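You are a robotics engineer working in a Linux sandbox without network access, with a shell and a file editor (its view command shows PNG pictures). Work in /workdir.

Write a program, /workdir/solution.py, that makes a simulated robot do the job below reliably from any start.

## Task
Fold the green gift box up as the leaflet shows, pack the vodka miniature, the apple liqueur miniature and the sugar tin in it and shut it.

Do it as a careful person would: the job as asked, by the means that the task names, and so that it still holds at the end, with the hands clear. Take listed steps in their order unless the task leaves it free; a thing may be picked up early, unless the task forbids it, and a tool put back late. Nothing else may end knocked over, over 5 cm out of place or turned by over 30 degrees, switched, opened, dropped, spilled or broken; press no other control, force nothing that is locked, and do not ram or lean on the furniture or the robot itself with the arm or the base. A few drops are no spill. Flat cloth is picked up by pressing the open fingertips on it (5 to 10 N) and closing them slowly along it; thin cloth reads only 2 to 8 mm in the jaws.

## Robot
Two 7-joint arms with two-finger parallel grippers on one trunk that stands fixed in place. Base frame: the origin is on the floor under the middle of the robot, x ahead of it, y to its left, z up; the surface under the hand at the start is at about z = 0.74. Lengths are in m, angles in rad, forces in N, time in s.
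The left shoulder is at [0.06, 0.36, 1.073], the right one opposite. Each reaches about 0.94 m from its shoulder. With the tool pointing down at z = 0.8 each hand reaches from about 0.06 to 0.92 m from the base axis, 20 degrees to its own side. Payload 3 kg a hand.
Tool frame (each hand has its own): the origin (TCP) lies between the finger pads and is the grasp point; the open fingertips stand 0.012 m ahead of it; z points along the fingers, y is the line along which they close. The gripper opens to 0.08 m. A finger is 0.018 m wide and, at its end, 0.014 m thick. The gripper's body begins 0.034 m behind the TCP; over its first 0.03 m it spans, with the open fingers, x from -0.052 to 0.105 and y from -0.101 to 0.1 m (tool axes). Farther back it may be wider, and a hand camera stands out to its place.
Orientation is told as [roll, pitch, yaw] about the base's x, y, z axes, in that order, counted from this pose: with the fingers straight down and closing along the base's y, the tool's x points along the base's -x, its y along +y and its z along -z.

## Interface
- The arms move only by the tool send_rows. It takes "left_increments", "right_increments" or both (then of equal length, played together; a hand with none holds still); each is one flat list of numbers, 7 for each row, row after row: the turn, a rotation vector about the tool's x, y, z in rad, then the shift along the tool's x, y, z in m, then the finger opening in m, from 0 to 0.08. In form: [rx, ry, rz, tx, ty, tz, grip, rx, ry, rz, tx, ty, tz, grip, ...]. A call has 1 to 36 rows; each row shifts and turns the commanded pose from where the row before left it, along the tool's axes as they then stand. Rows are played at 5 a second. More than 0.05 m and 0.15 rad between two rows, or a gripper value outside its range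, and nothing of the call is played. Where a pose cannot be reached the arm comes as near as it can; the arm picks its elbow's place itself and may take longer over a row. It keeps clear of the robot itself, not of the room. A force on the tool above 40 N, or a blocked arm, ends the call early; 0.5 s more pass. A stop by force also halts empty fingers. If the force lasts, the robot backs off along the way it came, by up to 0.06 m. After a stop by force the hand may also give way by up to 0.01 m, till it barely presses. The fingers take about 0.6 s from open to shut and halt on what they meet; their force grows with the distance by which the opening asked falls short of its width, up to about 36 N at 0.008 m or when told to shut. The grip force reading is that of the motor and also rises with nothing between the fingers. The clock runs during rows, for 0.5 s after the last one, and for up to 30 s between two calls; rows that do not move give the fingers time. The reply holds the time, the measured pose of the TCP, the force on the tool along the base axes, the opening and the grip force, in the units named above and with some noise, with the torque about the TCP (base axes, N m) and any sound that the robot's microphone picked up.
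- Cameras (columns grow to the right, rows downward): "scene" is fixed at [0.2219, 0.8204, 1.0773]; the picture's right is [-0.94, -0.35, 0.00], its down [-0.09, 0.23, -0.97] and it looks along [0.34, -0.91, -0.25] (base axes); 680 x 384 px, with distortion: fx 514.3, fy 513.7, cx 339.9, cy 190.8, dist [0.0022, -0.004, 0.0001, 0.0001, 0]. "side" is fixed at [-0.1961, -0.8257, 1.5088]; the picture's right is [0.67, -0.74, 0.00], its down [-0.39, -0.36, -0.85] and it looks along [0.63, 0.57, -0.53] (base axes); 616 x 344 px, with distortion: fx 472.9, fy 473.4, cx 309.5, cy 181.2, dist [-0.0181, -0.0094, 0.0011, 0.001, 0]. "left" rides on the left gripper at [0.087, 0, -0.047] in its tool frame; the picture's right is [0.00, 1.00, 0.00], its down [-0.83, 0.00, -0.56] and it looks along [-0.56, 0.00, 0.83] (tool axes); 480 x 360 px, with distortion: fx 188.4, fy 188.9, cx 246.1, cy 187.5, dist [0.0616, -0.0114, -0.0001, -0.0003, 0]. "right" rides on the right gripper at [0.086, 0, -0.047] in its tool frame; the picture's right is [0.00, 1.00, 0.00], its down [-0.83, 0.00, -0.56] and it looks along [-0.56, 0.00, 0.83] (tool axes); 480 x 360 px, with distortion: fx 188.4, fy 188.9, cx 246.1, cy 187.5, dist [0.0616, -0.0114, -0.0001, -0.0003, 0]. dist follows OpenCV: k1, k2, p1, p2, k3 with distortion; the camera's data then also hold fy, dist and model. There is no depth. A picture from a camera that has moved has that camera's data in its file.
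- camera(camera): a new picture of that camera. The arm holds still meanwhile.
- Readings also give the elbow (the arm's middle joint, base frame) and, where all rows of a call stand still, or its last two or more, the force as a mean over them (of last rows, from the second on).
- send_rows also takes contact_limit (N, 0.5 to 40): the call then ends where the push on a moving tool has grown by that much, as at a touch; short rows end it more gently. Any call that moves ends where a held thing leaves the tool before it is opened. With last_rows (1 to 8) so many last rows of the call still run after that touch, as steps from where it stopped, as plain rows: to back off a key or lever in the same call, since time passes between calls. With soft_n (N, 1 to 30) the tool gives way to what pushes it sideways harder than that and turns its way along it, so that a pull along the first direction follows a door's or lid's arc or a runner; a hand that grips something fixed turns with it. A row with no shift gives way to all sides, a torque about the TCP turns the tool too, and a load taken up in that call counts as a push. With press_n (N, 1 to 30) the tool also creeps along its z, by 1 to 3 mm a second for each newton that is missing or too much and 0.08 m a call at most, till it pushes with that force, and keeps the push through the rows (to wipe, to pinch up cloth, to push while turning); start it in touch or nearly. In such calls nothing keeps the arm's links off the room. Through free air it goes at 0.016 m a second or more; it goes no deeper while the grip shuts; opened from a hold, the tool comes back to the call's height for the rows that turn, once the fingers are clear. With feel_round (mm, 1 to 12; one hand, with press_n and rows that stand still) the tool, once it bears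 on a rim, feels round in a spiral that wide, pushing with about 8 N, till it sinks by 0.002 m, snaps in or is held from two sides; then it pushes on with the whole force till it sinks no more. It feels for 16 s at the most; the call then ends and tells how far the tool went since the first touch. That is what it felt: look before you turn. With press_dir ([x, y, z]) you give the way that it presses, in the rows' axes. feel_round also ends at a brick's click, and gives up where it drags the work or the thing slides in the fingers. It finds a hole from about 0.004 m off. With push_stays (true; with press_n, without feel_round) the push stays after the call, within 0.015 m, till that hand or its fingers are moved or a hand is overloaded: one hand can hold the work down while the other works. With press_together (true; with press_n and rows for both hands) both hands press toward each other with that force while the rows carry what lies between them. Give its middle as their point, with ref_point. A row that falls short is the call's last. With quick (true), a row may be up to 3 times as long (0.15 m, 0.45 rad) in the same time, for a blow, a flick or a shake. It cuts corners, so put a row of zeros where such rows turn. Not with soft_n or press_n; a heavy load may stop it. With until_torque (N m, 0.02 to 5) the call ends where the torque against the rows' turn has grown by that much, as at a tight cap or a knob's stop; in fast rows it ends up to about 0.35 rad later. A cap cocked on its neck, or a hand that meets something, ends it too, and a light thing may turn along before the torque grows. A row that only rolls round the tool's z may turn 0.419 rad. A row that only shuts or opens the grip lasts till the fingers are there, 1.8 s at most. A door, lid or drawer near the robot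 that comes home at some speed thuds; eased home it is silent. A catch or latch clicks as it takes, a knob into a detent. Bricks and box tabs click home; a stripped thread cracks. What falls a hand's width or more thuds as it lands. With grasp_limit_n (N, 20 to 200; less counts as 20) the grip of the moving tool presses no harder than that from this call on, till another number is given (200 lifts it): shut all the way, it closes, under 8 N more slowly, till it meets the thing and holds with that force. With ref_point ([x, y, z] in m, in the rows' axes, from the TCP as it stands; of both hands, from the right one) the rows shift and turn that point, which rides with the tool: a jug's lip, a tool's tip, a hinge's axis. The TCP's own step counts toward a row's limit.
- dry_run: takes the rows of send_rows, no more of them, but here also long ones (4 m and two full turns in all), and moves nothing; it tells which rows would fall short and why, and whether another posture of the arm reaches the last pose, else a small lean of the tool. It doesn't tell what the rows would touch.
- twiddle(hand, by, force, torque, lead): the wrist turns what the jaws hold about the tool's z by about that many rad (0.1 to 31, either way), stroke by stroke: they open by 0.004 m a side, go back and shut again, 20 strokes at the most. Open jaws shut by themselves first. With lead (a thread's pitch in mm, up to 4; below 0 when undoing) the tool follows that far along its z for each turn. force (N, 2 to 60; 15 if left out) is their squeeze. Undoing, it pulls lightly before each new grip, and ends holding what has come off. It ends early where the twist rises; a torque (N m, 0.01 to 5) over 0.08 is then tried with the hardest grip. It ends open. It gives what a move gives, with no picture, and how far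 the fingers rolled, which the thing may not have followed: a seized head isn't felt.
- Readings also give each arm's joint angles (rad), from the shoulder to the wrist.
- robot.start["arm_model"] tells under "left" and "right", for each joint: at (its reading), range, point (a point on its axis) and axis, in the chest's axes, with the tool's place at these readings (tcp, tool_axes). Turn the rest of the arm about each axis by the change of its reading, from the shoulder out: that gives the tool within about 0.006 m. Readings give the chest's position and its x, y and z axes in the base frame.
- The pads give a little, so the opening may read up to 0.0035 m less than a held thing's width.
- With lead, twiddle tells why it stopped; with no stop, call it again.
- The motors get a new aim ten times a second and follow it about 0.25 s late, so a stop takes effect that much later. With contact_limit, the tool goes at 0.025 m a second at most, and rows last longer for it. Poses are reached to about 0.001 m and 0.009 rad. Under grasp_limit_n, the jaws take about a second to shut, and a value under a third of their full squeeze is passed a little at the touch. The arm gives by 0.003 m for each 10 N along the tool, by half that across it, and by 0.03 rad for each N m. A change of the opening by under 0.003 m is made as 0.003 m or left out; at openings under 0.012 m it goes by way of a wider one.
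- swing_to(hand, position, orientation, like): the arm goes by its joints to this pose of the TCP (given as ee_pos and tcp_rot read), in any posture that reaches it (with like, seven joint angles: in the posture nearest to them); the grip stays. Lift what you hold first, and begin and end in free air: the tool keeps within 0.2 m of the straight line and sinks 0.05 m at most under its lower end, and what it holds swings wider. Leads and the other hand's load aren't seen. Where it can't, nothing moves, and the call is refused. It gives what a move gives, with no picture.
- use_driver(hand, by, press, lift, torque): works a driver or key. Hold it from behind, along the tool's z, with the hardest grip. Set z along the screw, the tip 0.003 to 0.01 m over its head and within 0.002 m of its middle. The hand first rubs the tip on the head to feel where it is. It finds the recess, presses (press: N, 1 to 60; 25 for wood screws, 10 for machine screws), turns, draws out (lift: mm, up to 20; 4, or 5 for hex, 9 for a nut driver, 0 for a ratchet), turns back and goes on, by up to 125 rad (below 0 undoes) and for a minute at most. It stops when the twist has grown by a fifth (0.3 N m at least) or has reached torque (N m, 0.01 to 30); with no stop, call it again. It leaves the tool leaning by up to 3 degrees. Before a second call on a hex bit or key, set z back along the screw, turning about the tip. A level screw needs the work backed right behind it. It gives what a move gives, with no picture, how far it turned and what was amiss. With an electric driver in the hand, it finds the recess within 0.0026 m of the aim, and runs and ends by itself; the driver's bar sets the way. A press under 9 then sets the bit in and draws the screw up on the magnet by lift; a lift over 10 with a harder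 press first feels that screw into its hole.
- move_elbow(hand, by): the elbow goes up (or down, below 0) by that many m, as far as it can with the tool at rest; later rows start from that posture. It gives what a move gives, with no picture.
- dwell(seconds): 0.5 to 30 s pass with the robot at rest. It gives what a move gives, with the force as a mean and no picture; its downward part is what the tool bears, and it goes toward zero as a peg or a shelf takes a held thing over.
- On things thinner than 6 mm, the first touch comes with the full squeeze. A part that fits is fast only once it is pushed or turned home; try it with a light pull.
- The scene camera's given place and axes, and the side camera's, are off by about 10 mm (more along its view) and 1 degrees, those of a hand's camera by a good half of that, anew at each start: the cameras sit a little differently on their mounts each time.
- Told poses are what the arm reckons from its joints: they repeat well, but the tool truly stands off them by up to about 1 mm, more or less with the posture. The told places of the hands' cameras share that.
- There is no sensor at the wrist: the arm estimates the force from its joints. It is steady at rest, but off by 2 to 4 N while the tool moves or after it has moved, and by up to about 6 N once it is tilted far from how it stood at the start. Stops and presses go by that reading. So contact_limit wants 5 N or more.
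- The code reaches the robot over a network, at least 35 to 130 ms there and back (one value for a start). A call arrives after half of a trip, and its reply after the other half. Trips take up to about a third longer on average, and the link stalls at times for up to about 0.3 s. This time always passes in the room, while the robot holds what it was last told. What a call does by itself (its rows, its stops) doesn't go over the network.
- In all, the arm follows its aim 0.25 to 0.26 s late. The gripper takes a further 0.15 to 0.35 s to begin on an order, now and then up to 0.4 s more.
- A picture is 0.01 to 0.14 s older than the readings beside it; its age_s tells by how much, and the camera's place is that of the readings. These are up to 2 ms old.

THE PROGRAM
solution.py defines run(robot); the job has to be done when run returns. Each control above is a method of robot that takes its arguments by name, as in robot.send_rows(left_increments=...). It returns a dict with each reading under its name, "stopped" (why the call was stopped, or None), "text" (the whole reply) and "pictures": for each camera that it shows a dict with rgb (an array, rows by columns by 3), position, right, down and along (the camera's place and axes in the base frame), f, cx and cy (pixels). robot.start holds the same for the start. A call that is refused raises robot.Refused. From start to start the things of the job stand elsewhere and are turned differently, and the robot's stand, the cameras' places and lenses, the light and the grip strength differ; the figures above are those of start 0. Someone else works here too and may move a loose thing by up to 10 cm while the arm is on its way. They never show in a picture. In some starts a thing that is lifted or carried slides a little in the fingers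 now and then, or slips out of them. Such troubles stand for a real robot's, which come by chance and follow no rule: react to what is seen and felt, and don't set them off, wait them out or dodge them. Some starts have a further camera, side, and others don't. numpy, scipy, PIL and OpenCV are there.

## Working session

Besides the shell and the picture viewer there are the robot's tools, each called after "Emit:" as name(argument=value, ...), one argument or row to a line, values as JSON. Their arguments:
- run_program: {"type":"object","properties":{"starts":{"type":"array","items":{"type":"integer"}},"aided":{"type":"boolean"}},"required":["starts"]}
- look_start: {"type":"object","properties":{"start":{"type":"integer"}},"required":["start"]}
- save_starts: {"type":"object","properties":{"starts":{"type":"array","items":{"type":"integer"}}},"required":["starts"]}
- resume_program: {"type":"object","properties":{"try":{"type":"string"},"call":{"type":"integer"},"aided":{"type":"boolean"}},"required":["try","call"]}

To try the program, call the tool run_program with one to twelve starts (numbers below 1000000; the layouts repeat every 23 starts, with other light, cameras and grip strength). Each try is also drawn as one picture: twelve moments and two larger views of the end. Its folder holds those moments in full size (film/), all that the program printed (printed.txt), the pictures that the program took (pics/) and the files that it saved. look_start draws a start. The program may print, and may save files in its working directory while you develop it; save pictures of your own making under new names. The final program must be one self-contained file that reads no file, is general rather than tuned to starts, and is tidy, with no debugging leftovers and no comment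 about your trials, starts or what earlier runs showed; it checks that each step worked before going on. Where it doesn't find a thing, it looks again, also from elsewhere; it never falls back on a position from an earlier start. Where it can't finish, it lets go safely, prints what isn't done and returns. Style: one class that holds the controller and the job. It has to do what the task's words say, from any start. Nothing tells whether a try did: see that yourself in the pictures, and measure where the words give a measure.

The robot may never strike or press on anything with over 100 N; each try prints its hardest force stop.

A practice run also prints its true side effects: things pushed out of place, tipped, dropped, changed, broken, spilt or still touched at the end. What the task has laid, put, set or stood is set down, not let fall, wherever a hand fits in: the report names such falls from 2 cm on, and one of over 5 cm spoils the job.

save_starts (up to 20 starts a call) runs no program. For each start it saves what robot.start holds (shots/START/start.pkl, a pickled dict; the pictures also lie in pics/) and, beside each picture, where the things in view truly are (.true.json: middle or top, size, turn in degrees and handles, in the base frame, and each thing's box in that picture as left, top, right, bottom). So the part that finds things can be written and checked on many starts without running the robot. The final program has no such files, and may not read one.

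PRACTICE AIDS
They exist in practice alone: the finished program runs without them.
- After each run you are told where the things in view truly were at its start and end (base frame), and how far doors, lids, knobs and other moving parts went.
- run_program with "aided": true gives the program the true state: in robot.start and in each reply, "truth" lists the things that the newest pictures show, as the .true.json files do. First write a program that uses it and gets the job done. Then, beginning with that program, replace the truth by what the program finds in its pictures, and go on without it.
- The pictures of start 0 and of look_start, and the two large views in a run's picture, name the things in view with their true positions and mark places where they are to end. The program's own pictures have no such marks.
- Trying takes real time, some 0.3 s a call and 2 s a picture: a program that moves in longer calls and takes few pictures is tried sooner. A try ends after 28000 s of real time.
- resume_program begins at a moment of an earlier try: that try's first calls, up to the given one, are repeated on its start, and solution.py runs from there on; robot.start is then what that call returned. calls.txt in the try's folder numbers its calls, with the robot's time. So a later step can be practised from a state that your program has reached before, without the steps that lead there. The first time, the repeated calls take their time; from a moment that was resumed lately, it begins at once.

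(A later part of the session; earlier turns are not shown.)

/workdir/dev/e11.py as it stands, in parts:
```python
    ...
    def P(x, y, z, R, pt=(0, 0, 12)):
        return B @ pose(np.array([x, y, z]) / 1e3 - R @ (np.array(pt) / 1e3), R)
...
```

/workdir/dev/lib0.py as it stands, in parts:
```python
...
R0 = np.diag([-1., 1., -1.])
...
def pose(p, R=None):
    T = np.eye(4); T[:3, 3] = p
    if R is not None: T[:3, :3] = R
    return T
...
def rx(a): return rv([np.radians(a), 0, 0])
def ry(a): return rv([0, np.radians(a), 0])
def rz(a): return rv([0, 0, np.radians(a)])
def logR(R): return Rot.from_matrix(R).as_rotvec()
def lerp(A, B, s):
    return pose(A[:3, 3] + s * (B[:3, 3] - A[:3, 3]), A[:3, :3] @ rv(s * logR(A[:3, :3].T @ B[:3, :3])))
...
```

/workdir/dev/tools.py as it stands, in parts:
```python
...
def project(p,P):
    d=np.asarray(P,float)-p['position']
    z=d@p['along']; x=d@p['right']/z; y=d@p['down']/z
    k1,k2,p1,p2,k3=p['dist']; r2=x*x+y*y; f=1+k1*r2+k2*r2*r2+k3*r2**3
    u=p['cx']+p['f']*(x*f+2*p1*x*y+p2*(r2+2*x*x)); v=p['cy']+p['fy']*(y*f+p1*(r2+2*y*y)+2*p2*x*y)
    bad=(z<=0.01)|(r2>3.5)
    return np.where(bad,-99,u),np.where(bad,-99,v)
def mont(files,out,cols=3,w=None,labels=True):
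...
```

Emit:
run_program(
  starts=[15,22,6,18,7],
  aided=true,
)

```text
start 15: the program crashed; ended at 20 s after 14 calls; force stops 0; side effects: gift box is still touched; gift box lid is still touched; picture: runs/029_start15/film.png
truly, at the start (base frame, m): green gift box middle [0.491, 0.072, 0.741], turned -87.0 degrees; vodka miniature middle [0.456, -0.221, 0.75], turned -141.0 degrees; green gift box inside top [0.495, 0.072, 0.743], turned -87.0 degrees; apple liqueur miniature middle [0.648, -0.145, 0.75], turned 180.0 degrees; sugar tin middle [0.75, 0.375, 0.749], turned 60.0 degrees; green gift box left wall top middle [0.481, 0.241, 0.741], turned to 0.0 degrees (shut 90.0, open 0.0); green gift box left inner wall middle [0.478, 0.275, 0.741], turned to 0.0 degrees (shut 90.0, open 0.0); green gift box left outer wall middle [0.483, 0.206, 0.741], turned to 0.0 degrees (shut 90.0, open 0.0); green gift box left front ear middle [0.392, 0.193, 0.741], turned to -0.0 degrees (shut 90.0, open 0.0); green gift box left back ear middle [0.575, 0.204, 0.741], turned to 0.0 degrees (shut 90.0, open 0.0); green gift box right inner wall middle [0.503, -0.132, 0.741], turned to 0.0 degrees (shut 90.0, open 0.0); green gift box right wall top middle [0.501, -0.098, 0.741], turned to 0.0 degrees (shut 90.0, open 0.0); green gift box right back ear middle [0.59, -0.05, 0.741], turned to 0.0 degrees (shut 90.0, open 0.0); green gift box right outer wall middle [0.499, -0.063, 0.741], turned to 0.0 degrees (shut 90.0, open 0.0); green gift box left lid wing middle [0.669, 0.198, 0.741], turned to 0.0 degrees (shut 90.0, open 0.0); green gift box front wall middle [0.398, 0.066, 0.741], turned to 0.0 degrees (shut 90.0, open 0.0)
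truly, at the end (base frame, m): green gift box middle [0.492, 0.071, 0.742], turned -86.0 degrees; vodka miniature middle [0.456, -0.221, 0.75], turned -141.0 degrees; green gift box inside top [0.496, 0.071, 0.743], turned -86.0 degrees; apple liqueur miniature middle [0.648, -0.145, 0.75], turned 180.0 degrees; sugar tin middle [0.75, 0.375, 0.749], turned 60.0 degrees; green gift box back wall middle [0.585, 0.077, 0.741], turned to -0.0 degrees (shut 90.0, open 0.0); green gift box front wall middle [0.399, 0.065, 0.742], turned to 1.2 degrees (shut 90.0, open 0.0); green gift box lid middle [0.676, 0.083, 0.741], turned to 0.0 degrees (shut 90.0, open 0.0); green gift box left back ear middle [0.576, 0.204, 0.742], turned to 0.0 degrees (shut 90.0, open 0.0); green gift box right front ear middle [0.408, -0.062, 0.742], turned to -0.0 degrees (shut 90.0, open 0.0); green gift box left lid wing middle [0.67, 0.198, 0.742], turned to 0.0 degrees (shut 90.0, open 0.0); green gift box right back ear middle [0.591, -0.05, 0.742], turned to 0.0 degrees (shut 90.0, open 0.0); green gift box right outer wall middle [0.5, -0.064, 0.742], turned to 0.2 degrees (shut 90.0, open 0.0); green gift box left outer wall middle [0.484, 0.206, 0.742], turned to 0.1 degrees (shut 90.0, open 0.0); green gift box right lid wing middle [0.684, -0.033, 0.742], turned to 0.0 degrees (shut 90.0, open 0.0); green gift box tuck flap middle [0.764, 0.088, 0.742], turned to 0.0 degrees (shut 90.0, open 0.0)
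truly, parts that move: green gift box left wall top turns from 90 (shut) to 0 (open) degrees: 0 at the start, 0 to 0 on the way, 0 at the end; green gift box left inner wall turns from 90 (shut) to 0 (open) degrees: 0 at the start, 0 to 0 on the way, 0 at the end; green gift box left outer wall turns from 90 (shut) to 0 (open) degrees: 0 at the start, 0 to 0.2 on the way, 0.1 at the end; green gift box left front ear turns from 90 (shut) to 0 (open) degrees: -0 at the start, -0 to -0 on the way, -0 at the end; green gift box left back ear turns from 90 (shut) to 0 (open) degrees: 0 at the start, 0 to 0 on the way, 0 at the end; green gift box right inner wall turns from 90 (shut) to 0 (open) degrees: 0 at the start, 0 to 0 on the way, 0 at the end; green gift box right wall top turns from 90 (shut) to 0 (open) degrees: 0 at the start, 0 to 0 on the way, 0 at the end; green gift box right back ear turns from 90 (shut) to 0 (open) degrees: 0 at the start, 0 to 0 on the way, 0 at the end
a t=0.0 [0.491, 0.072, 0.741] -87.0 0 {}
card top 2.9000000000000137
pre z=1.3 FR=[ 1.  -4.6  1.4] t=13.3 [0.492, 0.071, 0.742] -87.0 0 {}
20 z=20.9 FR=[-0.7 -0.8  0. ] t=15.6 [0.492, 0.071, 0.742] -86.0 0 {'front wall': 1.2}
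50 z=46.2 FR=[ 0.5 -0.7  1.5] t=17.9 [0.492, 0.071, 0.742] -86.0 0 {'front wall': 1.2}
clock: 19.8
left_ee_pos: [0.5918, 0.0977, 0.7548]
left_tcp_rot: [0.0, 0.0, -1.506]
left_ft_force: [-0.6, 4.3, 16.1]
left_still pressing with: 16
left_torque: [-0.2, 0.32, -0.08]
left_grip_width: 0.08
left_gripper_force: 0.1
left_joint angles: [0.37, 0.674, 0.082, 2.011, -0.115, 0.463, -0.97]
left_elbow: [0.3011, 0.2588, 1.2689]
right_ee_pos: [0.3991, 0.0318, 0.8056]
right_tcp_rot: [0.002, -0.1, 0.058]
right_ft_force: [-0.5, 0.7, 0.5]
right_torque: [-0.25, 0.01, -0.07]
right_grip_width: 0.0
right_gripper_force: 21.9
right_joint angles: [0.691, 0.403, 0.138, 2.354, -0.377, 0.333, 1.112]
right_elbow: [0.2059, -0.2242, 1.3321]
right hand out of reach, approached as far as the arm can: row 6 (row 6: the arm would meet the other arm; short by 0.004 m and 0.017 rad)
right joints allow a turn about the tool's z of: [0.0, -0.175]
chest position: [-0.0004, 0.0002, 1.0731]
chest axes: [[1.0, 0.0, 0.0004], [0.0, 1.0, 0.0], [-0.0004, 0.0, 1.0]]
short

start 22: the program crashed; ended at 20 s after 14 calls; force stops 0; side effects: gift box is still touched; gift box lid is still touched; picture: runs/029_start22/film.png
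truly, at the start (base frame, m): green gift box middle [0.477, 0.067, 0.741], turned -93.0 degrees; vodka miniature middle [0.439, -0.247, 0.75], turned -108.0 degrees; green gift box inside top [0.481, 0.067, 0.743], turned -93.0 degrees; apple liqueur miniature middle [0.673, -0.192, 0.75], turned 126.0 degrees; sugar tin middle [0.775, 0.191, 0.749], turned -144.0 degrees; green gift box left lid wing middle [0.669, 0.171, 0.741], turned to 0.0 degrees (shut 90.0, open 0.0); green gift box left back ear middle [0.576, 0.189, 0.741], turned to 0.0 degrees (shut 90.0, open 0.0); green gift box lid middle [0.661, 0.056, 0.741], turned to -0.0 degrees (shut 90.0, open 0.0); green gift box back wall middle [0.57, 0.061, 0.741], turned to -0.0 degrees (shut 90.0, open 0.0); green gift box right inner wall middle [0.465, -0.137, 0.741], turned to 0.0 degrees (shut 90.0, open 0.0); green gift box left outer wall middle [0.485, 0.202, 0.741], turned to 0.0 degrees (shut 90.0, open 0.0); green gift box left wall top middle [0.487, 0.236, 0.741], turned to 0.0 degrees (shut 90.0, open 0.0); green gift box right back ear middle [0.561, -0.066, 0.741], turned to 0.0 degrees (shut 90.0, open 0.0); green gift box left inner wall middle [0.489, 0.271, 0.741], turned to 0.0 degrees (shut 90.0, open 0.0); green gift box right wall top middle [0.467, -0.103, 0.741], turned to 0.0 degrees (shut 90.0, open 0.0); green gift box tuck flap middle [0.749, 0.051, 0.741], turned to -0.0 degrees (shut 90.0, open 0.0)
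truly, at the end (base frame, m): green gift box middle [0.478, 0.066, 0.742], turned -93.0 degrees; vodka miniature middle [0.439, -0.247, 0.75], turned -108.0 degrees; green gift box inside top [0.482, 0.066, 0.743], turned -93.0 degrees; apple liqueur miniature middle [0.673, -0.192, 0.75], turned 126.0 degrees; sugar tin middle [0.775, 0.191, 0.749], turned -144.0 degrees; green gift box back wall middle [0.572, 0.061, 0.741], turned to -0.0 degrees (shut 90.0, open 0.0); green gift box front wall middle [0.386, 0.071, 0.742], turned to 0.3 degrees (shut 90.0, open 0.0); green gift box lid middle [0.663, 0.055, 0.741], turned to 0.0 degrees (shut 90.0, open 0.0); green gift box left back ear middle [0.577, 0.188, 0.742], turned to 0.0 degrees (shut 90.0, open 0.0); green gift box right front ear middle [0.38, -0.056, 0.742], turned to 0.0 degrees (shut 90.0, open 0.0); green gift box left lid wing middle [0.67, 0.171, 0.742], turned to 0.0 degrees (shut 90.0, open 0.0); green gift box right back ear middle [0.563, -0.066, 0.742], turned to 0.0 degrees (shut 90.0, open 0.0); green gift box right outer wall middle [0.471, -0.069, 0.742], turned to 0.0 degrees (shut 90.0, open 0.0); green gift box left outer wall middle [0.486, 0.201, 0.742], turned to 0.0 degrees (shut 90.0, open 0.0); green gift box right lid wing middle [0.657, -0.06, 0.742], turned to 0.0 degrees (shut 90.0, open 0.0); green gift box left front ear middle [0.394, 0.199, 0.742], turned to 0.0 degrees (shut 90.0, open 0.0)
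truly, parts that move: green gift box left lid wing turns from 90 (shut) to 0 (open) degrees: 0 at the start, 0 to 0 on the way, 0 at the end; green gift box left back ear turns from 90 (shut) to 0 (open) degrees: 0 at the start, 0 to 0 on the way, 0 at the end; green gift box lid turns from 90 (shut) to 0 (open) degrees: -0 at the start, -0 to -0 on the way, 0 at the end; green gift box back wall turns from 90 (shut) to 0 (open) degrees: -0 at the start, -0 to -0 on the way, -0 at the end; green gift box right inner wall turns from 90 (shut) to 0 (open) degrees: 0 at the start, 0 to 0 on the way, 0 at the end; green gift box left outer wall turns from 90 (shut) to 0 (open) degrees: 0 at the start, 0 to 0 on the way, 0 at the end; green gift box left wall top turns from 90 (shut) to 0 (open) degrees: 0 at the start, 0 to 0 on the way, 0 at the end; green gift box right back ear turns from 90 (shut) to 0 (open) degrees: 0 at the start, 0 to 0 on the way, 0 at the end
a t=0.0 [0.477, 0.067, 0.741] -93.0 0 {}
card top 3.1999999999999806
pre z=1.0 FR=[ 0.3 -3.2 -1.1] t=13.5 [0.478, 0.066, 0.742] -93.0 0 {}
20 z=20.3 FR=[-1.3 -0.8 -0.5] t=15.7 [0.478, 0.066, 0.742] -93.0 0 {}
50 z=45.8 FR=[ 0.2  1.5 -0.7] t=17.9 [0.478, 0.066, 0.742] -93.0 0 {}
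clock: 19.8
left_ee_pos: [0.5797, 0.0813, 0.7552]
left_tcp_rot: [0.0, 0.0, -1.625]
left_ft_force: [-4.7, 1.4, 16.3]
left_still pressing with: 16
left_torque: [0.08, 0.31, 0.06]
left_grip_width: 0.0802
left_gripper_force: 0.0
left_joint angles: [0.3, 0.675, 0.176, 2.019, -0.246, 0.466, -0.967]
left_elbow: [0.3051, 0.269, 1.2691]
right_ee_pos: [0.3827, 0.0379, 0.8054]
right_tcp_rot: [0.0, -0.112, -0.056]
right_ft_force: [-1.9, 0.9, 1.5]
right_torque: [-0.12, -0.18, -0.29]
right_grip_width: 0.0
right_gripper_force: 15.1
right_joint angles: [0.71, 0.396, 0.15, 2.365, -0.44, 0.346, 1.314]
right_elbow: [0.202, -0.2219, 1.3332]
right hand out of reach, approached as far as the arm can: row 6 (row 6: the arm would meet the other arm; short by 0.004 m and 0.017 rad)
right joints allow a turn about the tool's z of: [0.0, -0.175]
chest position: [-0.0005, -0.0, 1.0729]
chest axes: [[1.0, 0.0, 0.0004], [0.0, 1.0, 0.0], [-0.0004, 0.0, 1.0]]
short

start 6: the program ran to its end; ended at 23 s after 17 calls; force stops 0; side effects: gift box is still touched; gift box lid is still touched; picture: runs/029_start6/film.png
truly, at the start (base frame, m): green gift box middle [0.564, -0.011, 0.741], turned -76.0 degrees; vodka miniature middle [0.47, -0.333, 0.75], turned -119.0 degrees; green gift box inside top [0.568, -0.01, 0.743], turned -76.0 degrees; apple liqueur miniature middle [0.737, -0.268, 0.75], turned -115.0 degrees; sugar tin middle [0.526, 0.3, 0.749], turned 44.0 degrees; green gift box left wall top middle [0.524, 0.154, 0.741], turned to 0.0 degrees (shut 90.0, open 0.0); green gift box left inner wall middle [0.516, 0.187, 0.741], turned to 0.0 degrees (shut 90.0, open 0.0); green gift box left outer wall middle [0.533, 0.12, 0.741], turned to 0.0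 degrees (shut 90.0, open 0.0); green gift box left front ear middle [0.445, 0.091, 0.741], turned to -0.0 degrees (shut 90.0, open 0.0); green gift box left back ear middle [0.624, 0.134, 0.741], turned to 0.0 degrees (shut 90.0, open 0.0); green gift box right inner wall middle [0.612, -0.21, 0.741], turned to 0.0 degrees (shut 90.0, open 0.0); green gift box right front ear middle [0.505, -0.157, 0.741], turned to -0.0 degrees (shut 90.0, open 0.0); green gift box right wall top middle [0.604, -0.177, 0.741], turned to 0.0 degrees (shut 90.0, open 0.0); green gift box right outer wall middle [0.596, -0.143, 0.741], turned to 0.0 degrees (shut 90.0, open 0.0); green gift box front wall middle [0.474, -0.033, 0.741], turned to 0.0 degrees (shut 90.0, open 0.0); green gift box left lid wing middle [0.717, 0.144, 0.741], turned to 0.0 degrees (shut 90.0, open 0.0)
truly, at the end (base frame, m): green gift box middle [0.566, -0.012, 0.742], turned -76.0 degrees; vodka miniature middle [0.47, -0.333, 0.75], turned -119.0 degrees; green gift box inside top [0.57, -0.011, 0.743], turned -76.0 degrees; apple liqueur miniature middle [0.737, -0.268, 0.75], turned -115.0 degrees; sugar tin middle [0.526, 0.3, 0.749], turned 44.0 degrees; green gift box back wall middle [0.656, 0.01, 0.741], turned to -0.0 degrees (shut 90.0, open 0.0); green gift box front wall middle [0.476, -0.034, 0.742], turned to 0.3 degrees (shut 90.0, open 0.0); green gift box lid middle [0.745, 0.031, 0.741], turned to 0.0 degrees (shut 90.0, open 0.0); green gift box left back ear middle [0.625, 0.133, 0.742], turned to 0.0 degrees (shut 90.0, open 0.0); green gift box right front ear middle [0.506, -0.158, 0.742], turned to 0.0 degrees (shut 90.0, open 0.0); green gift box left lid wing middle [0.719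, 0.143, 0.742], turned to 0.0 degrees (shut 90.0, open 0.0); green gift box right back ear middle [0.685, -0.115, 0.742], turned to 0.0 degrees (shut 90.0, open 0.0); green gift box left outer wall middle [0.534, 0.119, 0.742], turned to 0.0 degrees (shut 90.0, open 0.0); green gift box right lid wing middle [0.773, -0.081, 0.742], turned to 0.0 degrees (shut 90.0, open 0.0); green gift box tuck flap middle [0.831, 0.051, 0.741], turned to 0.0 degrees (shut 90.0, open 0.0); green gift box left front ear middle [0.447, 0.09, 0.742], turned to 0.0 degrees (shut 90.0, open 0.0)
truly, parts that move: green gift box left wall top turns from 90 (shut) to 0 (open) degrees: 0 at the start, 0 to 0 on the way, 0 at the end; green gift box left inner wall turns from 90 (shut) to 0 (open) degrees: 0 at the start, 0 to 0 on the way, 0 at the end; green gift box left outer wall turns from 90 (shut) to 0 (open) degrees: 0 at the start, 0 to 0 on the way, 0 at the end; green gift box left front ear turns from 90 (shut) to 0 (open) degrees: -0 at the start, -0 to -0 on the way, 0 at the end; green gift box left back ear turns from 90 (shut) to 0 (open) degrees: 0 at the start, 0 to 0 on the way, 0 at the end; green gift box right inner wall turns from 90 (shut) to 0 (open) degrees: 0 at the start, 0 to 0 on the way, 0 at the end; green gift box right front ear turns from 90 (shut) to 0 (open) degrees: -0 at the start, -0 to -0 on the way, 0 at the end; green gift box right wall top turns from 90 (shut) to 0 (open) degrees: 0 at the start, 0 to 0 on the way, -0 at the end
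a t=0.0 [0.564, -0.011, 0.741] -76.0 0 {}
card top 2.8000000000000247
pre z=1.2 FR=[-1.1 -5.6 -1.8] t=12.6 [0.566, -0.012, 0.741] -77.0 0 {}
20 z=20.8 FR=[-1.6 -1.2 -0.7] t=14.8 [0.566, -0.012, 0.742] -76.0 0 {}
50 z=46.3 FR=[-1.3 -0.9 -0.9] t=17.1 [0.566, -0.012, 0.742] -76.0 0 {}
100 z=54.7 FR=[-1.  -0.2 -2.4] t=20.5 [0.566, -0.012, 0.742] -76.0 0 {}
off z=54.9 FR=[-1.4 -0.6 -0.1] t=22.8 [0.566, -0.012, 0.742] -76.0 0 {}

start 18: the program crashed; ended at 18 s after 12 calls; force stops 0; side effects: gift box is still touched; gift box lid is still touched; picture: runs/029_start18/film.png
truly, at the start (base frame, m): green gift box middle [0.527, 0.011, 0.741], turned -107.0 degrees; vodka miniature middle [0.395, -0.251, 0.75], turned 137.0 degrees; green gift box inside top [0.531, 0.009, 0.743], turned -107.0 degrees; apple liqueur miniature middle [0.617, -0.219, 0.75], turned -60.0 degrees; sugar tin middle [0.645, 0.323, 0.749], turned -124.0 degrees; green gift box left inner wall middle [0.587, 0.206, 0.741], turned to 0.0 degrees (shut 90.0, open 0.0); green gift box left wall top middle [0.577, 0.173, 0.741], turned to 0.0 degrees (shut 90.0, open 0.0); green gift box right inner wall middle [0.467, -0.185, 0.741], turned to 0.0 degrees (shut 90.0, open 0.0); green gift box left outer wall middle [0.567, 0.14, 0.741], turned to 0.0 degrees (shut 90.0, open 0.0); green gift box right wall top middle [0.477, -0.152, 0.741], turned to 0.0 degrees (shut 90.0, open 0.0); green gift box left front ear middle [0.477, 0.159, 0.741], turned to -0.0 degrees (shut 90.0, open 0.0); green gift box right back ear middle [0.577, -0.138, 0.741], turned to 0.0 degrees (shut 90.0, open 0.0); green gift box right outer wall middle [0.487, -0.119, 0.741], turned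 to 0.0 degrees (shut 90.0, open 0.0); green gift box left back ear middle [0.652, 0.105, 0.741], turned to 0.0 degrees (shut 90.0, open 0.0); green gift box right lid wing middle [0.67, -0.154, 0.741], turned to 0.0 degrees (shut 90.0, open 0.0); green gift box right front ear middle [0.402, -0.084, 0.741], turned to -0.0 degrees (shut 90.0, open 0.0)
truly, at the end (base frame, m): green gift box middle [0.529, 0.009, 0.742], turned -107.0 degrees; vodka miniature middle [0.395, -0.251, 0.75], turned 137.0 degrees; green gift box inside top [0.532, 0.008, 0.743], turned -107.0 degrees; apple liqueur miniature middle [0.617, -0.219, 0.75], turned -60.0 degrees; sugar tin middle [0.645, 0.323, 0.749], turned -124.0 degrees; green gift box back wall middle [0.618, -0.018, 0.741], turned to -0.0 degrees (shut 90.0, open 0.0); green gift box front wall middle [0.44, 0.036, 0.742], turned to 0.2 degrees (shut 90.0, open 0.0); green gift box lid middle [0.705, -0.044, 0.741], turned to 0.0 degrees (shut 90.0, open 0.0); green gift box right front ear middle [0.404, -0.086, 0.742], turned to 0.0 degrees (shut 90.0, open 0.0); green gift box left back ear middle [0.653, 0.105, 0.742], turned to 0.0 degrees (shut 90.0, open 0.0); green gift box left lid wing middle [0.74, 0.066, 0.742], turned to 0.0 degrees (shut 90.0, open 0.0); green gift box right back ear middle [0.579, -0.139, 0.742], turned to 0.0 degrees (shut 90.0, open 0.0); green gift box left outer wall middle [0.568, 0.139, 0.742], turned to 0.0 degrees (shut 90.0, open 0.0); green gift box right lid wing middle [0.672, -0.155, 0.742], turned to 0.0 degrees (shut 90.0, open 0.0); green gift box right outer wall middle [0.489, -0.12, 0.742], turned to 0.0 degrees (shut 90.0, open 0.0); green gift box left front ear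 middle [0.478, 0.158, 0.742], turned to 0.0 degrees (shut 90.0, open 0.0)
truly, parts that move: green gift box left inner wall turns from 90 (shut) to 0 (open) degrees: 0 at the start, 0 to 0 on the way, 0 at the end; green gift box left wall top turns from 90 (shut) to 0 (open) degrees: 0 at the start, 0 to 0 on the way, 0 at the end; green gift box right inner wall turns from 90 (shut) to 0 (open) degrees: 0 at the start, 0 to 0 on the way, 0 at the end; green gift box left outer wall turns from 90 (shut) to 0 (open) degrees: 0 at the start, 0 to 0 on the way, 0 at the end; green gift box right wall top turns from 90 (shut) to 0 (open) degrees: 0 at the start, 0 to 0 on the way, 0 at the end; green gift box left front ear turns from 90 (shut) to 0 (open) degrees: -0 at the start, -0 to -0 on the way, 0 at the end; green gift box right back ear turns from 90 (shut) to 0 (open) degrees: 0 at the start, 0 to 0 on the way, 0 at the end; green gift box right outer wall turns from 90 (shut) to 0 (open) degrees: 0 at the start, 0 to 0 on the way, 0 at the end
a t=0.0 [0.527, 0.011, 0.741] -107.0 0 {}
card top 3.2999999999999696
pre z=0.8 FR=[ 1.3 -2.6  0.3] t=13.9 [0.528, 0.01, 0.742] -107.0 0 {}
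20 z=20.3 FR=[-0.6 -0.3  0.7] t=16.9 [0.529, 0.009, 0.742] -107.0 0 {}
clock: 17.8
left_ee_pos: [0.63, -0.0006, 0.7552]
left_tcp_rot: [0.002, -0.002, -1.869]
left_ft_force: [0.8, 1.3, 15.6]
left_still pressing with: 16
left_torque: [0.19, 0.56, 0.09]
left_grip_width: 0.08
left_gripper_force: 0.1
left_joint angles: [0.368, 0.862, 0.215, 1.651, -0.265, 0.654, -1.148]
left_elbow: [0.3261, 0.238, 1.2169]
right_ee_pos: [0.3942, 0.015, 0.7722]
right_tcp_rot: [0.0, 0.001, -0.297]
right_ft_force: [-0.1, 0.4, 1.2]
right_torque: [-0.06, 0.06, 0.26]
right_grip_width: 0.0
right_gripper_force: 17.5
right_joint angles: [0.956, 0.469, -0.093, 2.354, 0.14, 0.321, 1.037]
right_elbow: [0.1909, -0.188, 1.3179]
right hand out of reach, approached as far as the arm can: row 1 (row 1: the arm would meet the other arm; short by 0.005 m and 0.0 rad)
right joints allow a turn about the tool's z of: [0.0, 0.0]
chest position: [-0.0002, 0.0, 1.0729]
chest axes: [[1.0, 0.0, 0.0003], [0.0, 1.0, 0.0], [-0.0003, 0.0, 1.0]]
short

start 7: the program crashed; ended at 18 s after 12 calls; force stops 0; side effects: gift box is still touched; gift box lid is still touched; picture: runs/029_start7/film.png
truly, at the start (base frame, m): green gift box middle [0.503, 0.148, 0.741], turned -110.0 degrees; vodka miniature middle [0.533, -0.243, 0.75], turned 98.0 degrees; green gift box inside top [0.507, 0.146, 0.743], turned -110.0 degrees; apple liqueur miniature middle [0.635, -0.138, 0.75], turned -30.0 degrees; sugar tin middle [0.699, 0.362, 0.749], turned -25.0 degrees; green gift box left wall top middle [0.56, 0.307, 0.741], turned to 0.0 degrees (shut 90.0, open 0.0); green gift box left outer wall middle [0.549, 0.275, 0.741], turned to 0.0 degrees (shut 90.0, open 0.0); green gift box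 left inner wall middle [0.572, 0.34, 0.741], turned to 0.0 degrees (shut 90.0, open 0.0); green gift box left front ear middle [0.46, 0.298, 0.741], turned to -0.0 degrees (shut 90.0, open 0.0); green gift box left back ear middle [0.632, 0.237, 0.741], turned to 0.0 degrees (shut 90.0, open 0.0); green gift box right inner wall middle [0.434, -0.045, 0.741], turned to 0.0 degrees (shut 90.0, open 0.0); green gift box right wall top middle [0.446, -0.012, 0.741], turned to 0.0 degrees (shut 90.0, open 0.0); green gift box right back ear middle [0.546, -0.003, 0.741], turned to 0.0 degrees (shut 90.0, open 0.0); green gift box right lid wing middle [0.639, -0.024, 0.741], turned to 0.0 degrees (shut 90.0, open 0.0); green gift box front wall middle [0.416, 0.179, 0.741], turned to 0.0 degrees (shut 90.0, open 0.0); green gift box right outer wall middle [0.458, 0.02, 0.741], turned to 0.0 degrees (shut 90.0, open 0.0)
truly, at the end (base frame, m): green gift box middle [0.504, 0.147, 0.742], turned -110.0 degrees; vodka miniature middle [0.533, -0.243, 0.75], turned 98.0 degrees; green gift box inside top [0.508, 0.146, 0.743], turned -110.0 degrees; apple liqueur miniature middle [0.635, -0.138, 0.75], turned -30.0 degrees; sugar tin middle [0.699, 0.362, 0.749], turned -25.0 degrees; green gift box back wall middle [0.592, 0.116, 0.741], turned to -0.0 degrees (shut 90.0, open 0.0); green gift box front wall middle [0.417, 0.178, 0.742], turned to 1.2 degrees (shut 90.0, open 0.0); green gift box lid middle [0.678, 0.085, 0.741], turned to 0.0 degrees (shut 90.0, open 0.0); green gift box right front ear middle [0.375, 0.058, 0.742], turned to 0.0 degrees (shut 90.0, open 0.0); green gift box left back ear middle [0.633, 0.236, 0.742], turned to 0.0 degrees (shut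 90.0, open 0.0); green gift box left lid wing middle [0.717, 0.193, 0.742], turned to 0.0 degrees (shut 90.0, open 0.0); green gift box right back ear middle [0.547, -0.004, 0.742], turned to 0.0 degrees (shut 90.0, open 0.0); green gift box left outer wall middle [0.549, 0.274, 0.742], turned to 0.1 degrees (shut 90.0, open 0.0); green gift box right lid wing middle [0.64, -0.024, 0.742], turned to 0.0 degrees (shut 90.0, open 0.0); green gift box right outer wall middle [0.459, 0.02, 0.742], turned to 0.1 degrees (shut 90.0, open 0.0); green gift box left front ear middle [0.461, 0.298, 0.742], turned to 0.0 degrees (shut 90.0, open 0.0)
truly, parts that move: green gift box left wall top turns from 90 (shut) to 0 (open) degrees: 0 at the start, 0 to 0 on the way, 0 at the end; green gift box left outer wall turns from 90 (shut) to 0 (open) degrees: 0 at the start, 0 to 0.1 on the way, 0.1 at the end; green gift box left inner wall turns from 90 (shut) to 0 (open) degrees: 0 at the start, 0 to 0 on the way, 0 at the end; green gift box left front ear turns from 90 (shut) to 0 (open) degrees: -0 at the start, -0 to -0 on the way, 0 at the end; green gift box left back ear turns from 90 (shut) to 0 (open) degrees: 0 at the start, 0 to 0 on the way, 0 at the end; green gift box right inner wall turns from 90 (shut) to 0 (open) degrees: 0 at the start, 0 to 0 on the way, 0 at the end; green gift box right wall top turns from 90 (shut) to 0 (open) degrees: 0 at the start, 0 to 0 on the way, 0 at the end; green gift box right back ear turns from 90 (shut) to 0 (open) degrees: 0 at the start, 0 to 0 on the way, 0 at the end
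a t=0.0 [0.503, 0.148, 0.741] -110.0 0 {}
card top 3.3999999999999586
pre z=1.6 FR=[ 1.9 -3.2  0.4] t=15.0 [0.504, 0.147, 0.742] -110.0 0 {}
20 z=21.1 FR=[ 1.3 -0.5 -2. ] t=17.3 [0.504, 0.147, 0.742] -110.0 0 {'front wall': 1.2}
clock: 18.3
left_ee_pos: [0.6055, 0.1324, 0.7554]
left_tcp_rot: [0.0, 0.0, -1.913]
left_ft_force: [-2.5, 2.2, 15.1]
left_still pressing with: 16
left_torque: [-0.01, 0.28, 0.05]
left_grip_width: 0.0798
left_gripper_force: 0.1
left_joint angles: [0.155, 0.684, 0.222, 2.011, -0.309, 0.478, -1.309]
left_elbow: [0.316, 0.302, 1.2671]
right_ee_pos: [0.3717, 0.1572, 0.7757]
right_tcp_rot: [0.002, 0.0, -0.342]
right_ft_force: [-1.0, 0.0, -0.8]
right_torque: [-0.03, -0.02, -0.13]
right_grip_width: 0.0
right_gripper_force: 33.6
right_joint angles: [1.134, 0.646, -0.103, 1.984, 0.129, 0.515, 1.285]
right_elbow: [0.176, -0.132, 1.2761]
right hand out of reach, approached as far as the arm can: row 2 (row 2: the arm would meet the other arm; short by 0.005 m and 0.0 rad)
right joints allow a turn about the tool's z of: [0.0, -0.873]
chest position: [-0.0003, -0.0001, 1.073]
chest axes: [[1.0, 0.0, 0.0004], [0.0, 1.0, 0.0], [-0.0004, 0.0, 1.0]]
short
```

```bash
cd /workdir
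cat > dev/geo.py <<'EOF'
"""Offline geometry: Panda FK/IK, convex hulls of arm, hand and box, distances."""
import numpy as np, itertools, cv2
from scipy.optimize import nnls
from scipy.spatial import ConvexHull
from scipy.spatial.transform import Rotation as Rot
import sys; sys.path.insert(0, '/workdir/dev')
from lib0 import pose, rx, ry, rz, R0, logR, lerp, shifted, rot_of
DH = [(0, .333, 0), (0, 0, -90), (0, .316, 90), (.0825, 0, 90), (-.0825, .384, -90), (0, 0, 90), (.088, 0, 90)]
LO = np.array([-2.862, -1.728, -2.862, 0.105, -2.862, -0.576, -3.648]); HI = np.array([2.862, 1.728, 2.862, 3.037, 2.862, 3.124, 2.077])
def std(h, r):
    s = 1 if h == 'right' else -1
    return np.array([s * r[0], r[1], s * r[2], -r[3], s * r[4], np.pi - r[5], s * r[6] + np.pi / 4])
_RX = {a: rx(a) for a in (0, 90, -90)}
def frames(h, r):
    T = pose([0.06, 0.36 if h == 'left' else -0.36, 0.74]); out = []
    for (a, d, al), q in zip(DH, std(h, r)):
        c, s = np.cos(q), np.sin(q)
        T = T @ pose(np.array([a, 0, 0]) + _RX[al] @ [0, 0, d], _RX[al] @ np.array([[c, -s, 0], [s, c, 0], [0, 0, 1]])); out.append(T)
    out.append(T @ TOOL)
    return out
TOOL = pose([0, 0, 0.207], rz(135))
def jac(h, F):
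    s = 1 if h == 'right' else -1
    sg = [s, 1, s, -1, s, -1, s]
    z = np.array([F[i][:3, 2] * sg[i] for i in range(7)]); p = np.array([F[i][:3, 3] for i in range(7)])
    return np.vstack([np.cross(z, F[7][:3, 3] - p).T, z.T])
HOME = np.array([0.15, 0.0, 0.1, 2.2, 0, 0.9, 0.25])
def ik(h, T, r=None, n=30):
    r = HOME.copy() if r is None else np.array(r, float)
    for _ in range(n):
        F = frames(h, r); e = np.r_[T[:3, 3] - F[7][:3, 3], logR(T[:3, :3] @ F[7][:3, :3].T)]
        if np.abs(e).max() < 1e-4: break
        J = jac(h, F); free = np.ones(7)
        for _k in range(3):
            Jf = J * free; d = Jf.T @ np.linalg.solve(Jf @ Jf.T + 1e-4 * np.eye(6), e)
            d *= min(1, 0.3 / np.abs(d).max()); bad = ((r + d < LO) | (r + d > HI)) & (free > 0)
            if not bad.any(): break
            free[bad] = 0
        r = np.clip(r + d, LO, HI)
    return r, float(np.linalg.norm(e[:3]) + 0.1 * np.linalg.norm(e[3:]))
def track(h, T, r=None):
    r = HOME.copy() if r is None else r; A = frames(h, r)[7]
    k = int(max(np.linalg.norm(T[:3, 3] - A[:3, 3]) / .04, np.linalg.norm(logR(A[:3, :3].T @ T[:3, :3])) / .15)) + 1
    for i in range(k): r, e = ik(h, lerp(A, T, (i + 1) / k), r)
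    return r, e
def box8(x, y, z): return np.array(list(itertools.product(x, y, z)), float)
def cyl(c, ax, r, a, b, n=12):
    t = np.arange(n) * 2 * np.pi / n; u = np.eye(3)[(ax + 1) % 3]; v = np.eye(3)[(ax + 2) % 3]
    return np.vstack([np.array(c) + np.eye(3)[ax] * s + r * (np.cos(t)[:, None] * u + np.sin(t)[:, None] * v) for s in (a, b)])
def hand_parts(w):
    w = w * 500; P = {}
    for s, nm in ((1, 'f+'), (-1, 'f-')):
        P[nm] = np.vstack([box8([-9, 9], [s * w, s * (w + 14)], [12, -8]), box8([-10.5, 10.5], [s * w, s * (w + 26)], [-30, -42])])
    P['body'] = np.vstack([box8([-19, 19], [-101, 100], [-34]), box8([-27, 27], [-104, 100], [-70]), box8([-31.6, 31.6], [-100, 90], [-100]), box8([-15, 15], [-104, 0], [-122])])
    P['bbox'] = box8([-52, -31], [-20, 20], [-90, -44])
    P['cam'] = box8([-13, 13], [-13, 13], [-13, 13]) @ ry(-34).T + [92, 0, -58]
    P['stick'] = np.vstack([box8([30], [-5, 5], [-90, -100]), box8([90], [-5, 5], [-58, -68])])
    P['l7'] = np.vstack([cyl([0, 0, 0], 2, 44, -100, -155), box8([-34, 34], [88], [-105, -125])])
    return {k: v / 1e3 for k, v in P.items()}
LINK = {3: np.vstack([cyl([0, 0, 0], 2, 55, -50, 110), cyl([-82.5, 0, 0], 1, 55, 80, 124)]),
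        4: [np.vstack([cyl([0, 0, 0], 2, 55, -265, -200), cyl([0, 70, 0], 2, 35, -160, -150)]), np.vstack([cyl([0, 75, 0], 2, 33, -160, -150), cyl([0, 0, 0], 1, 50, 42, 120)])],
        5: np.vstack([cyl([0, 0, 0], 2, 47, -44, 56), cyl([88, 0, 0], 1, 44, -51, 82)])}
def tf(T, V): return V @ T[:3, :3].T + T[:3, 3]
def hand_at(T, w): return {k: tf(T, v) for k, v in hand_parts(w).items()}
def arm_parts(h, r, w):
    F = frames(h, r); P = hand_at(F[7], w)
    P['l4'] = tf(F[3], LINK[3] / 1e3); P['l5a'] = tf(F[4], LINK[4][0] / 1e3); P['l5b'] = tf(F[4], LINK[4][1] / 1e3); P['l6'] = tf(F[5], LINK[5] / 1e3)
    return P
def dist(A, B):
    c = A.mean(0); M = np.zeros((5, len(A) + len(B)))
    M[:3, :len(A)] = (A - c).T; M[:3, len(A):] = -(B - c).T; M[3, :len(A)] = 30; M[4, len(A):] = 30
    x, res = nnls(M, np.array([0, 0, 0, 30., 30.]), maxiter=2000)
    return res
def nearest(PA, PB, k=1, skip=()):
    out = []
    for a, A in PA.items():
        for b, B in PB.items():
            if (a, b) in skip: continue
            gap = np.linalg.norm(np.maximum(0, np.maximum(A.min(0) - B.max(0), B.min(0) - A.max(0))))
            out.append((gap, a, b))
    out.sort(); res = []
    for g, a, b in out:
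        if len(res) >= k and g > sorted(res)[k - 1][0] / 1e3: break
        res.append((round(dist(PA[a], PB[b]) * 1e3, 1), a, b))
    return sorted(res)[:k]
def mirror(p): return [(-x, y) for x, y in p]
def rect(x0, x1, y0, y1): return [(x0, y0), (x1, y0), (x1, y1), (x0, y1)]
# name: (parent, hinge point, hinge axis, outline)
PANELS = {'base': (None, None, None, rect(-103.4, 103.4, -61.6, 61.6)),
          'F': ('base', (0, -61.6), (-1, 0), rect(-100, 100, -124.3, -61.6)), 'B': ('base', (0, 61.6), (1, 0), rect(-100, 100, 61.6, 124.6)),
          'lid': ('B', (0, 124.6), (1, 0), rect(-92, 92, 124.6, 243.9)), 'tuck': ('lid', (0, 243.9), (1, 0), [(-90, 243.9), (90, 243.9), (90, 282), (84, 295), (72, 300), (-72, 300), (-84, 295), (-90, 282)])}
for s, n in ((1, 'r'), (-1, 'l')):
    m = (lambda p: p) if s > 0 else mirror
    ear = [(100, 65), (157.5, 66), (157.5, 107), (132, 121), (100, 122.5)]
    PANELS[n + 'be'] = ('B', (s * 100, 0), (0, -s), m(ear)); PANELS[n + 'fe'] = ('F', (s * 100, 0), (0, -s), m([(x, -y) for x, y in ear]))
    PANELS[n + 'o'] = ('base', (s * 103.4, 0), (0, -s), m(rect(103.4, 166.3, -63.5, 63.5)))
    PANELS[n + 't'] = (n + 'o', (s * 166.3, 0), (0, -s), m(rect(166.3, 173.1, -60, 60)))
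    PANELS[n + 'i'] = (n + 't', (s * 173.1, 0), (0, -s), m([(173.1, -59.5), (234, -55.5), (234, 55.5), (173.1, 59.5)]))
    PANELS[n + 'w'] = ('lid', (s * 92, 0), (0, -s), m([(92, 126.5), (100, 127), (112, 133.3), (125.3, 146), (146.5, 178), (146.5, 222), (92, 240)]))
def box_frames(B, ang):
    F = {}
    for n, (par, p, a, _) in PANELS.items():
        if par is None: F[n] = B; continue
        R = Rot.from_rotvec(np.array([a[0], a[1], 0.]) * np.radians(ang.get(n, 0))).as_matrix(); p = np.array([p[0], p[1], 1.5]) / 1e3
        F[n] = F[par] @ pose(p - R @ p, R)
    return F
def box_parts(B, ang):
    F = box_frames(B, ang)
    return {n: tf(F[n], np.array([(x, y, z) for x, y in PANELS[n][3] for z in (0, 3)]) / 1e3) for n in PANELS}
def draw(parts, cam, img, colour=None):
    """parts: list of (vertices, colour); cam: function points -> (u, v, depth)."""
    faces = []
    for V, col in parts:
        H = ConvexHull(V, qhull_options='QJ'); u, v, d = cam(V)
        for f, eq in zip(H.simplices, H.equations):
            faces.append((np.c_[u[f], v[f], d[f]], np.array(col) * (0.55 + 0.45 * abs(eq[:3] @ [0.3, 0.45, 0.84]))))
    Z = np.full(img.shape[:2], 1e9)
    for t, col in faces:
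        x0, y0 = np.maximum(np.floor(t[:, :2].min(0)).astype(int), 0); x1, y1 = np.minimum(np.ceil(t[:, :2].max(0)).astype(int) + 1, img.shape[1::-1])
        M = np.c_[t[:, :2], np.ones(3)]
        if x1 <= x0 or y1 <= y0 or abs(np.linalg.det(M)) < 1e-3: continue
        X, Y = np.meshgrid(np.arange(x0, x1), np.arange(y0, y1)); b = np.stack([X, Y, np.ones_like(X)], -1) @ np.linalg.inv(M)
        z = b @ t[:, 2]; m = (b >= -1e-6).all(-1) & (z < Z[y0:y1, x0:x1])
        Z[y0:y1, x0:x1][m] = z[m]; img[y0:y1, x0:x1][m] = col
    return img
def ortho(parts, centre, az, el, scale=1000, size=(420, 420)):
    f = -np.array([np.cos(np.radians(el)) * np.cos(np.radians(az)), np.cos(np.radians(el)) * np.sin(np.radians(az)), np.sin(np.radians(el))])
    r = np.array([-np.sin(np.radians(az)), np.cos(np.radians(az)), 0]); dn = np.cross(f, r)
    return draw(parts, lambda V: ((V - centre) @ r * scale + size[0] / 2, (V - centre) @ dn * scale + size[1] / 2, (V - centre) @ f), np.full((size[1], size[0], 3), 245, np.uint8))
EOF
cat > /tmp/t.py <<'EOF'
import sys; sys.path.insert(0,'/workdir/dev')
from geo import *; from tools import project; import pickle
ev=[([0.37,0.674,0.082,2.011,-0.115,0.463,-0.97],[0.691,0.403,0.138,2.354,-0.377,0.333,1.112],[0.5918,0.0977,0.7548],[0.3991,0.0318,0.8056]),
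([0.3,0.675,0.176,2.019,-0.246,0.466,-0.967],[0.71,0.396,0.15,2.365,-0.44,0.346,1.314],[0.5797,0.0813,0.7552],[0.3827,0.0379,0.8054]),
([0.368,0.862,0.215,1.651,-0.265,0.654,-1.148],[0.956,0.469,-0.093,2.354,0.14,0.321,1.037],[0.63,-0.0006,0.7552],[0.3942,0.015,0.7722]),
([0.155,0.684,0.222,2.011,-0.309,0.478,-1.309],[1.134,0.646,-0.103,1.984,0.129,0.515,1.285],[0.6055,0.1324,0.7554],[0.3717,0.1572,0.7757])]
for l,r,pl,pr in ev:
    L=frames('left',l)[7];R=frames('right',r)[7]
    print((L[:3,3]-pl)*1e3,(R[:3,3]-pr)*1e3,Rot.from_matrix(L[:3,:3]@R0).as_euler('xyz'),Rot.from_matrix(R[:3,:3]@R0).as_euler('xyz'))
    print(nearest(arm_parts('left',l,.08),arm_parts('right',r,0),3))
s=pickle.load(open('/workdir/shots/15/start.pkl','rb')); ims=[]
for cam in('side','scene'):
    p={k:(np.array(v) if isinstance(v,list) else v) for k,v in s['pictures'][cam].items()}
    im=cv2.resize(p['rgb'][...,::-1].copy(),None,fx=1.3,fy=1.3)
    for h in('left','right'):
        for k,V in arm_parts(h,s[h+'_joint angles'],.08).items():
            u,v=project(p,V); cv2.polylines(im,[cv2.convexHull(np.int32(np.c_[u,v]*1.3))],True,(0,0,255) if h=='left' else (255,0,0))
    ims.append(im)
from tools import mont; mont(ims,'/workdir/v/m.png',2,880)
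EOF
python3 /tmp/t.py
```

```text
[-0.6407 -0.2238 -0.8894] [0.9007 0.6191 0.6162] [-0.0018  0.0011 -1.5072] [ 0.0042 -0.1014  0.0572]
[(34.2, 'l6', 'l7'), (45.6, 'body', 'bbox'), (45.6, 'l6', 'body')]
[0.7769 0.2412 0.0785] [ 0.3594  0.2683 -0.0281] [ 0.0012 -0.0005 -1.6255] [-0.0001 -0.1112 -0.0555]
[(35.8, 'l6', 'l7'), (45.9, 'body', 'bbox'), (47.4, 'l6', 'body')]
[ 0.4719 -0.5235  0.3412] [0.5497 0.6182 0.5355] [ 0.0025 -0.0033 -1.8688] [ 0.0029  0.001  -0.2968]
[(57.7, 'l6', 'l7'), (58.4, 'l6', 'l6'), (74.3, 'body', 'bbox')]
[ 0.3057  0.1379 -0.107 ] [ 1.2624 -0.0588  0.2293] [ 0.0003  0.0008 -1.9134] [ 0.0029  0.001  -0.3456]
[(47.3, 'l6', 'l6'), (51.0, 'l6', 'l7'), (65.2, 'l5a', 'l6')]
```

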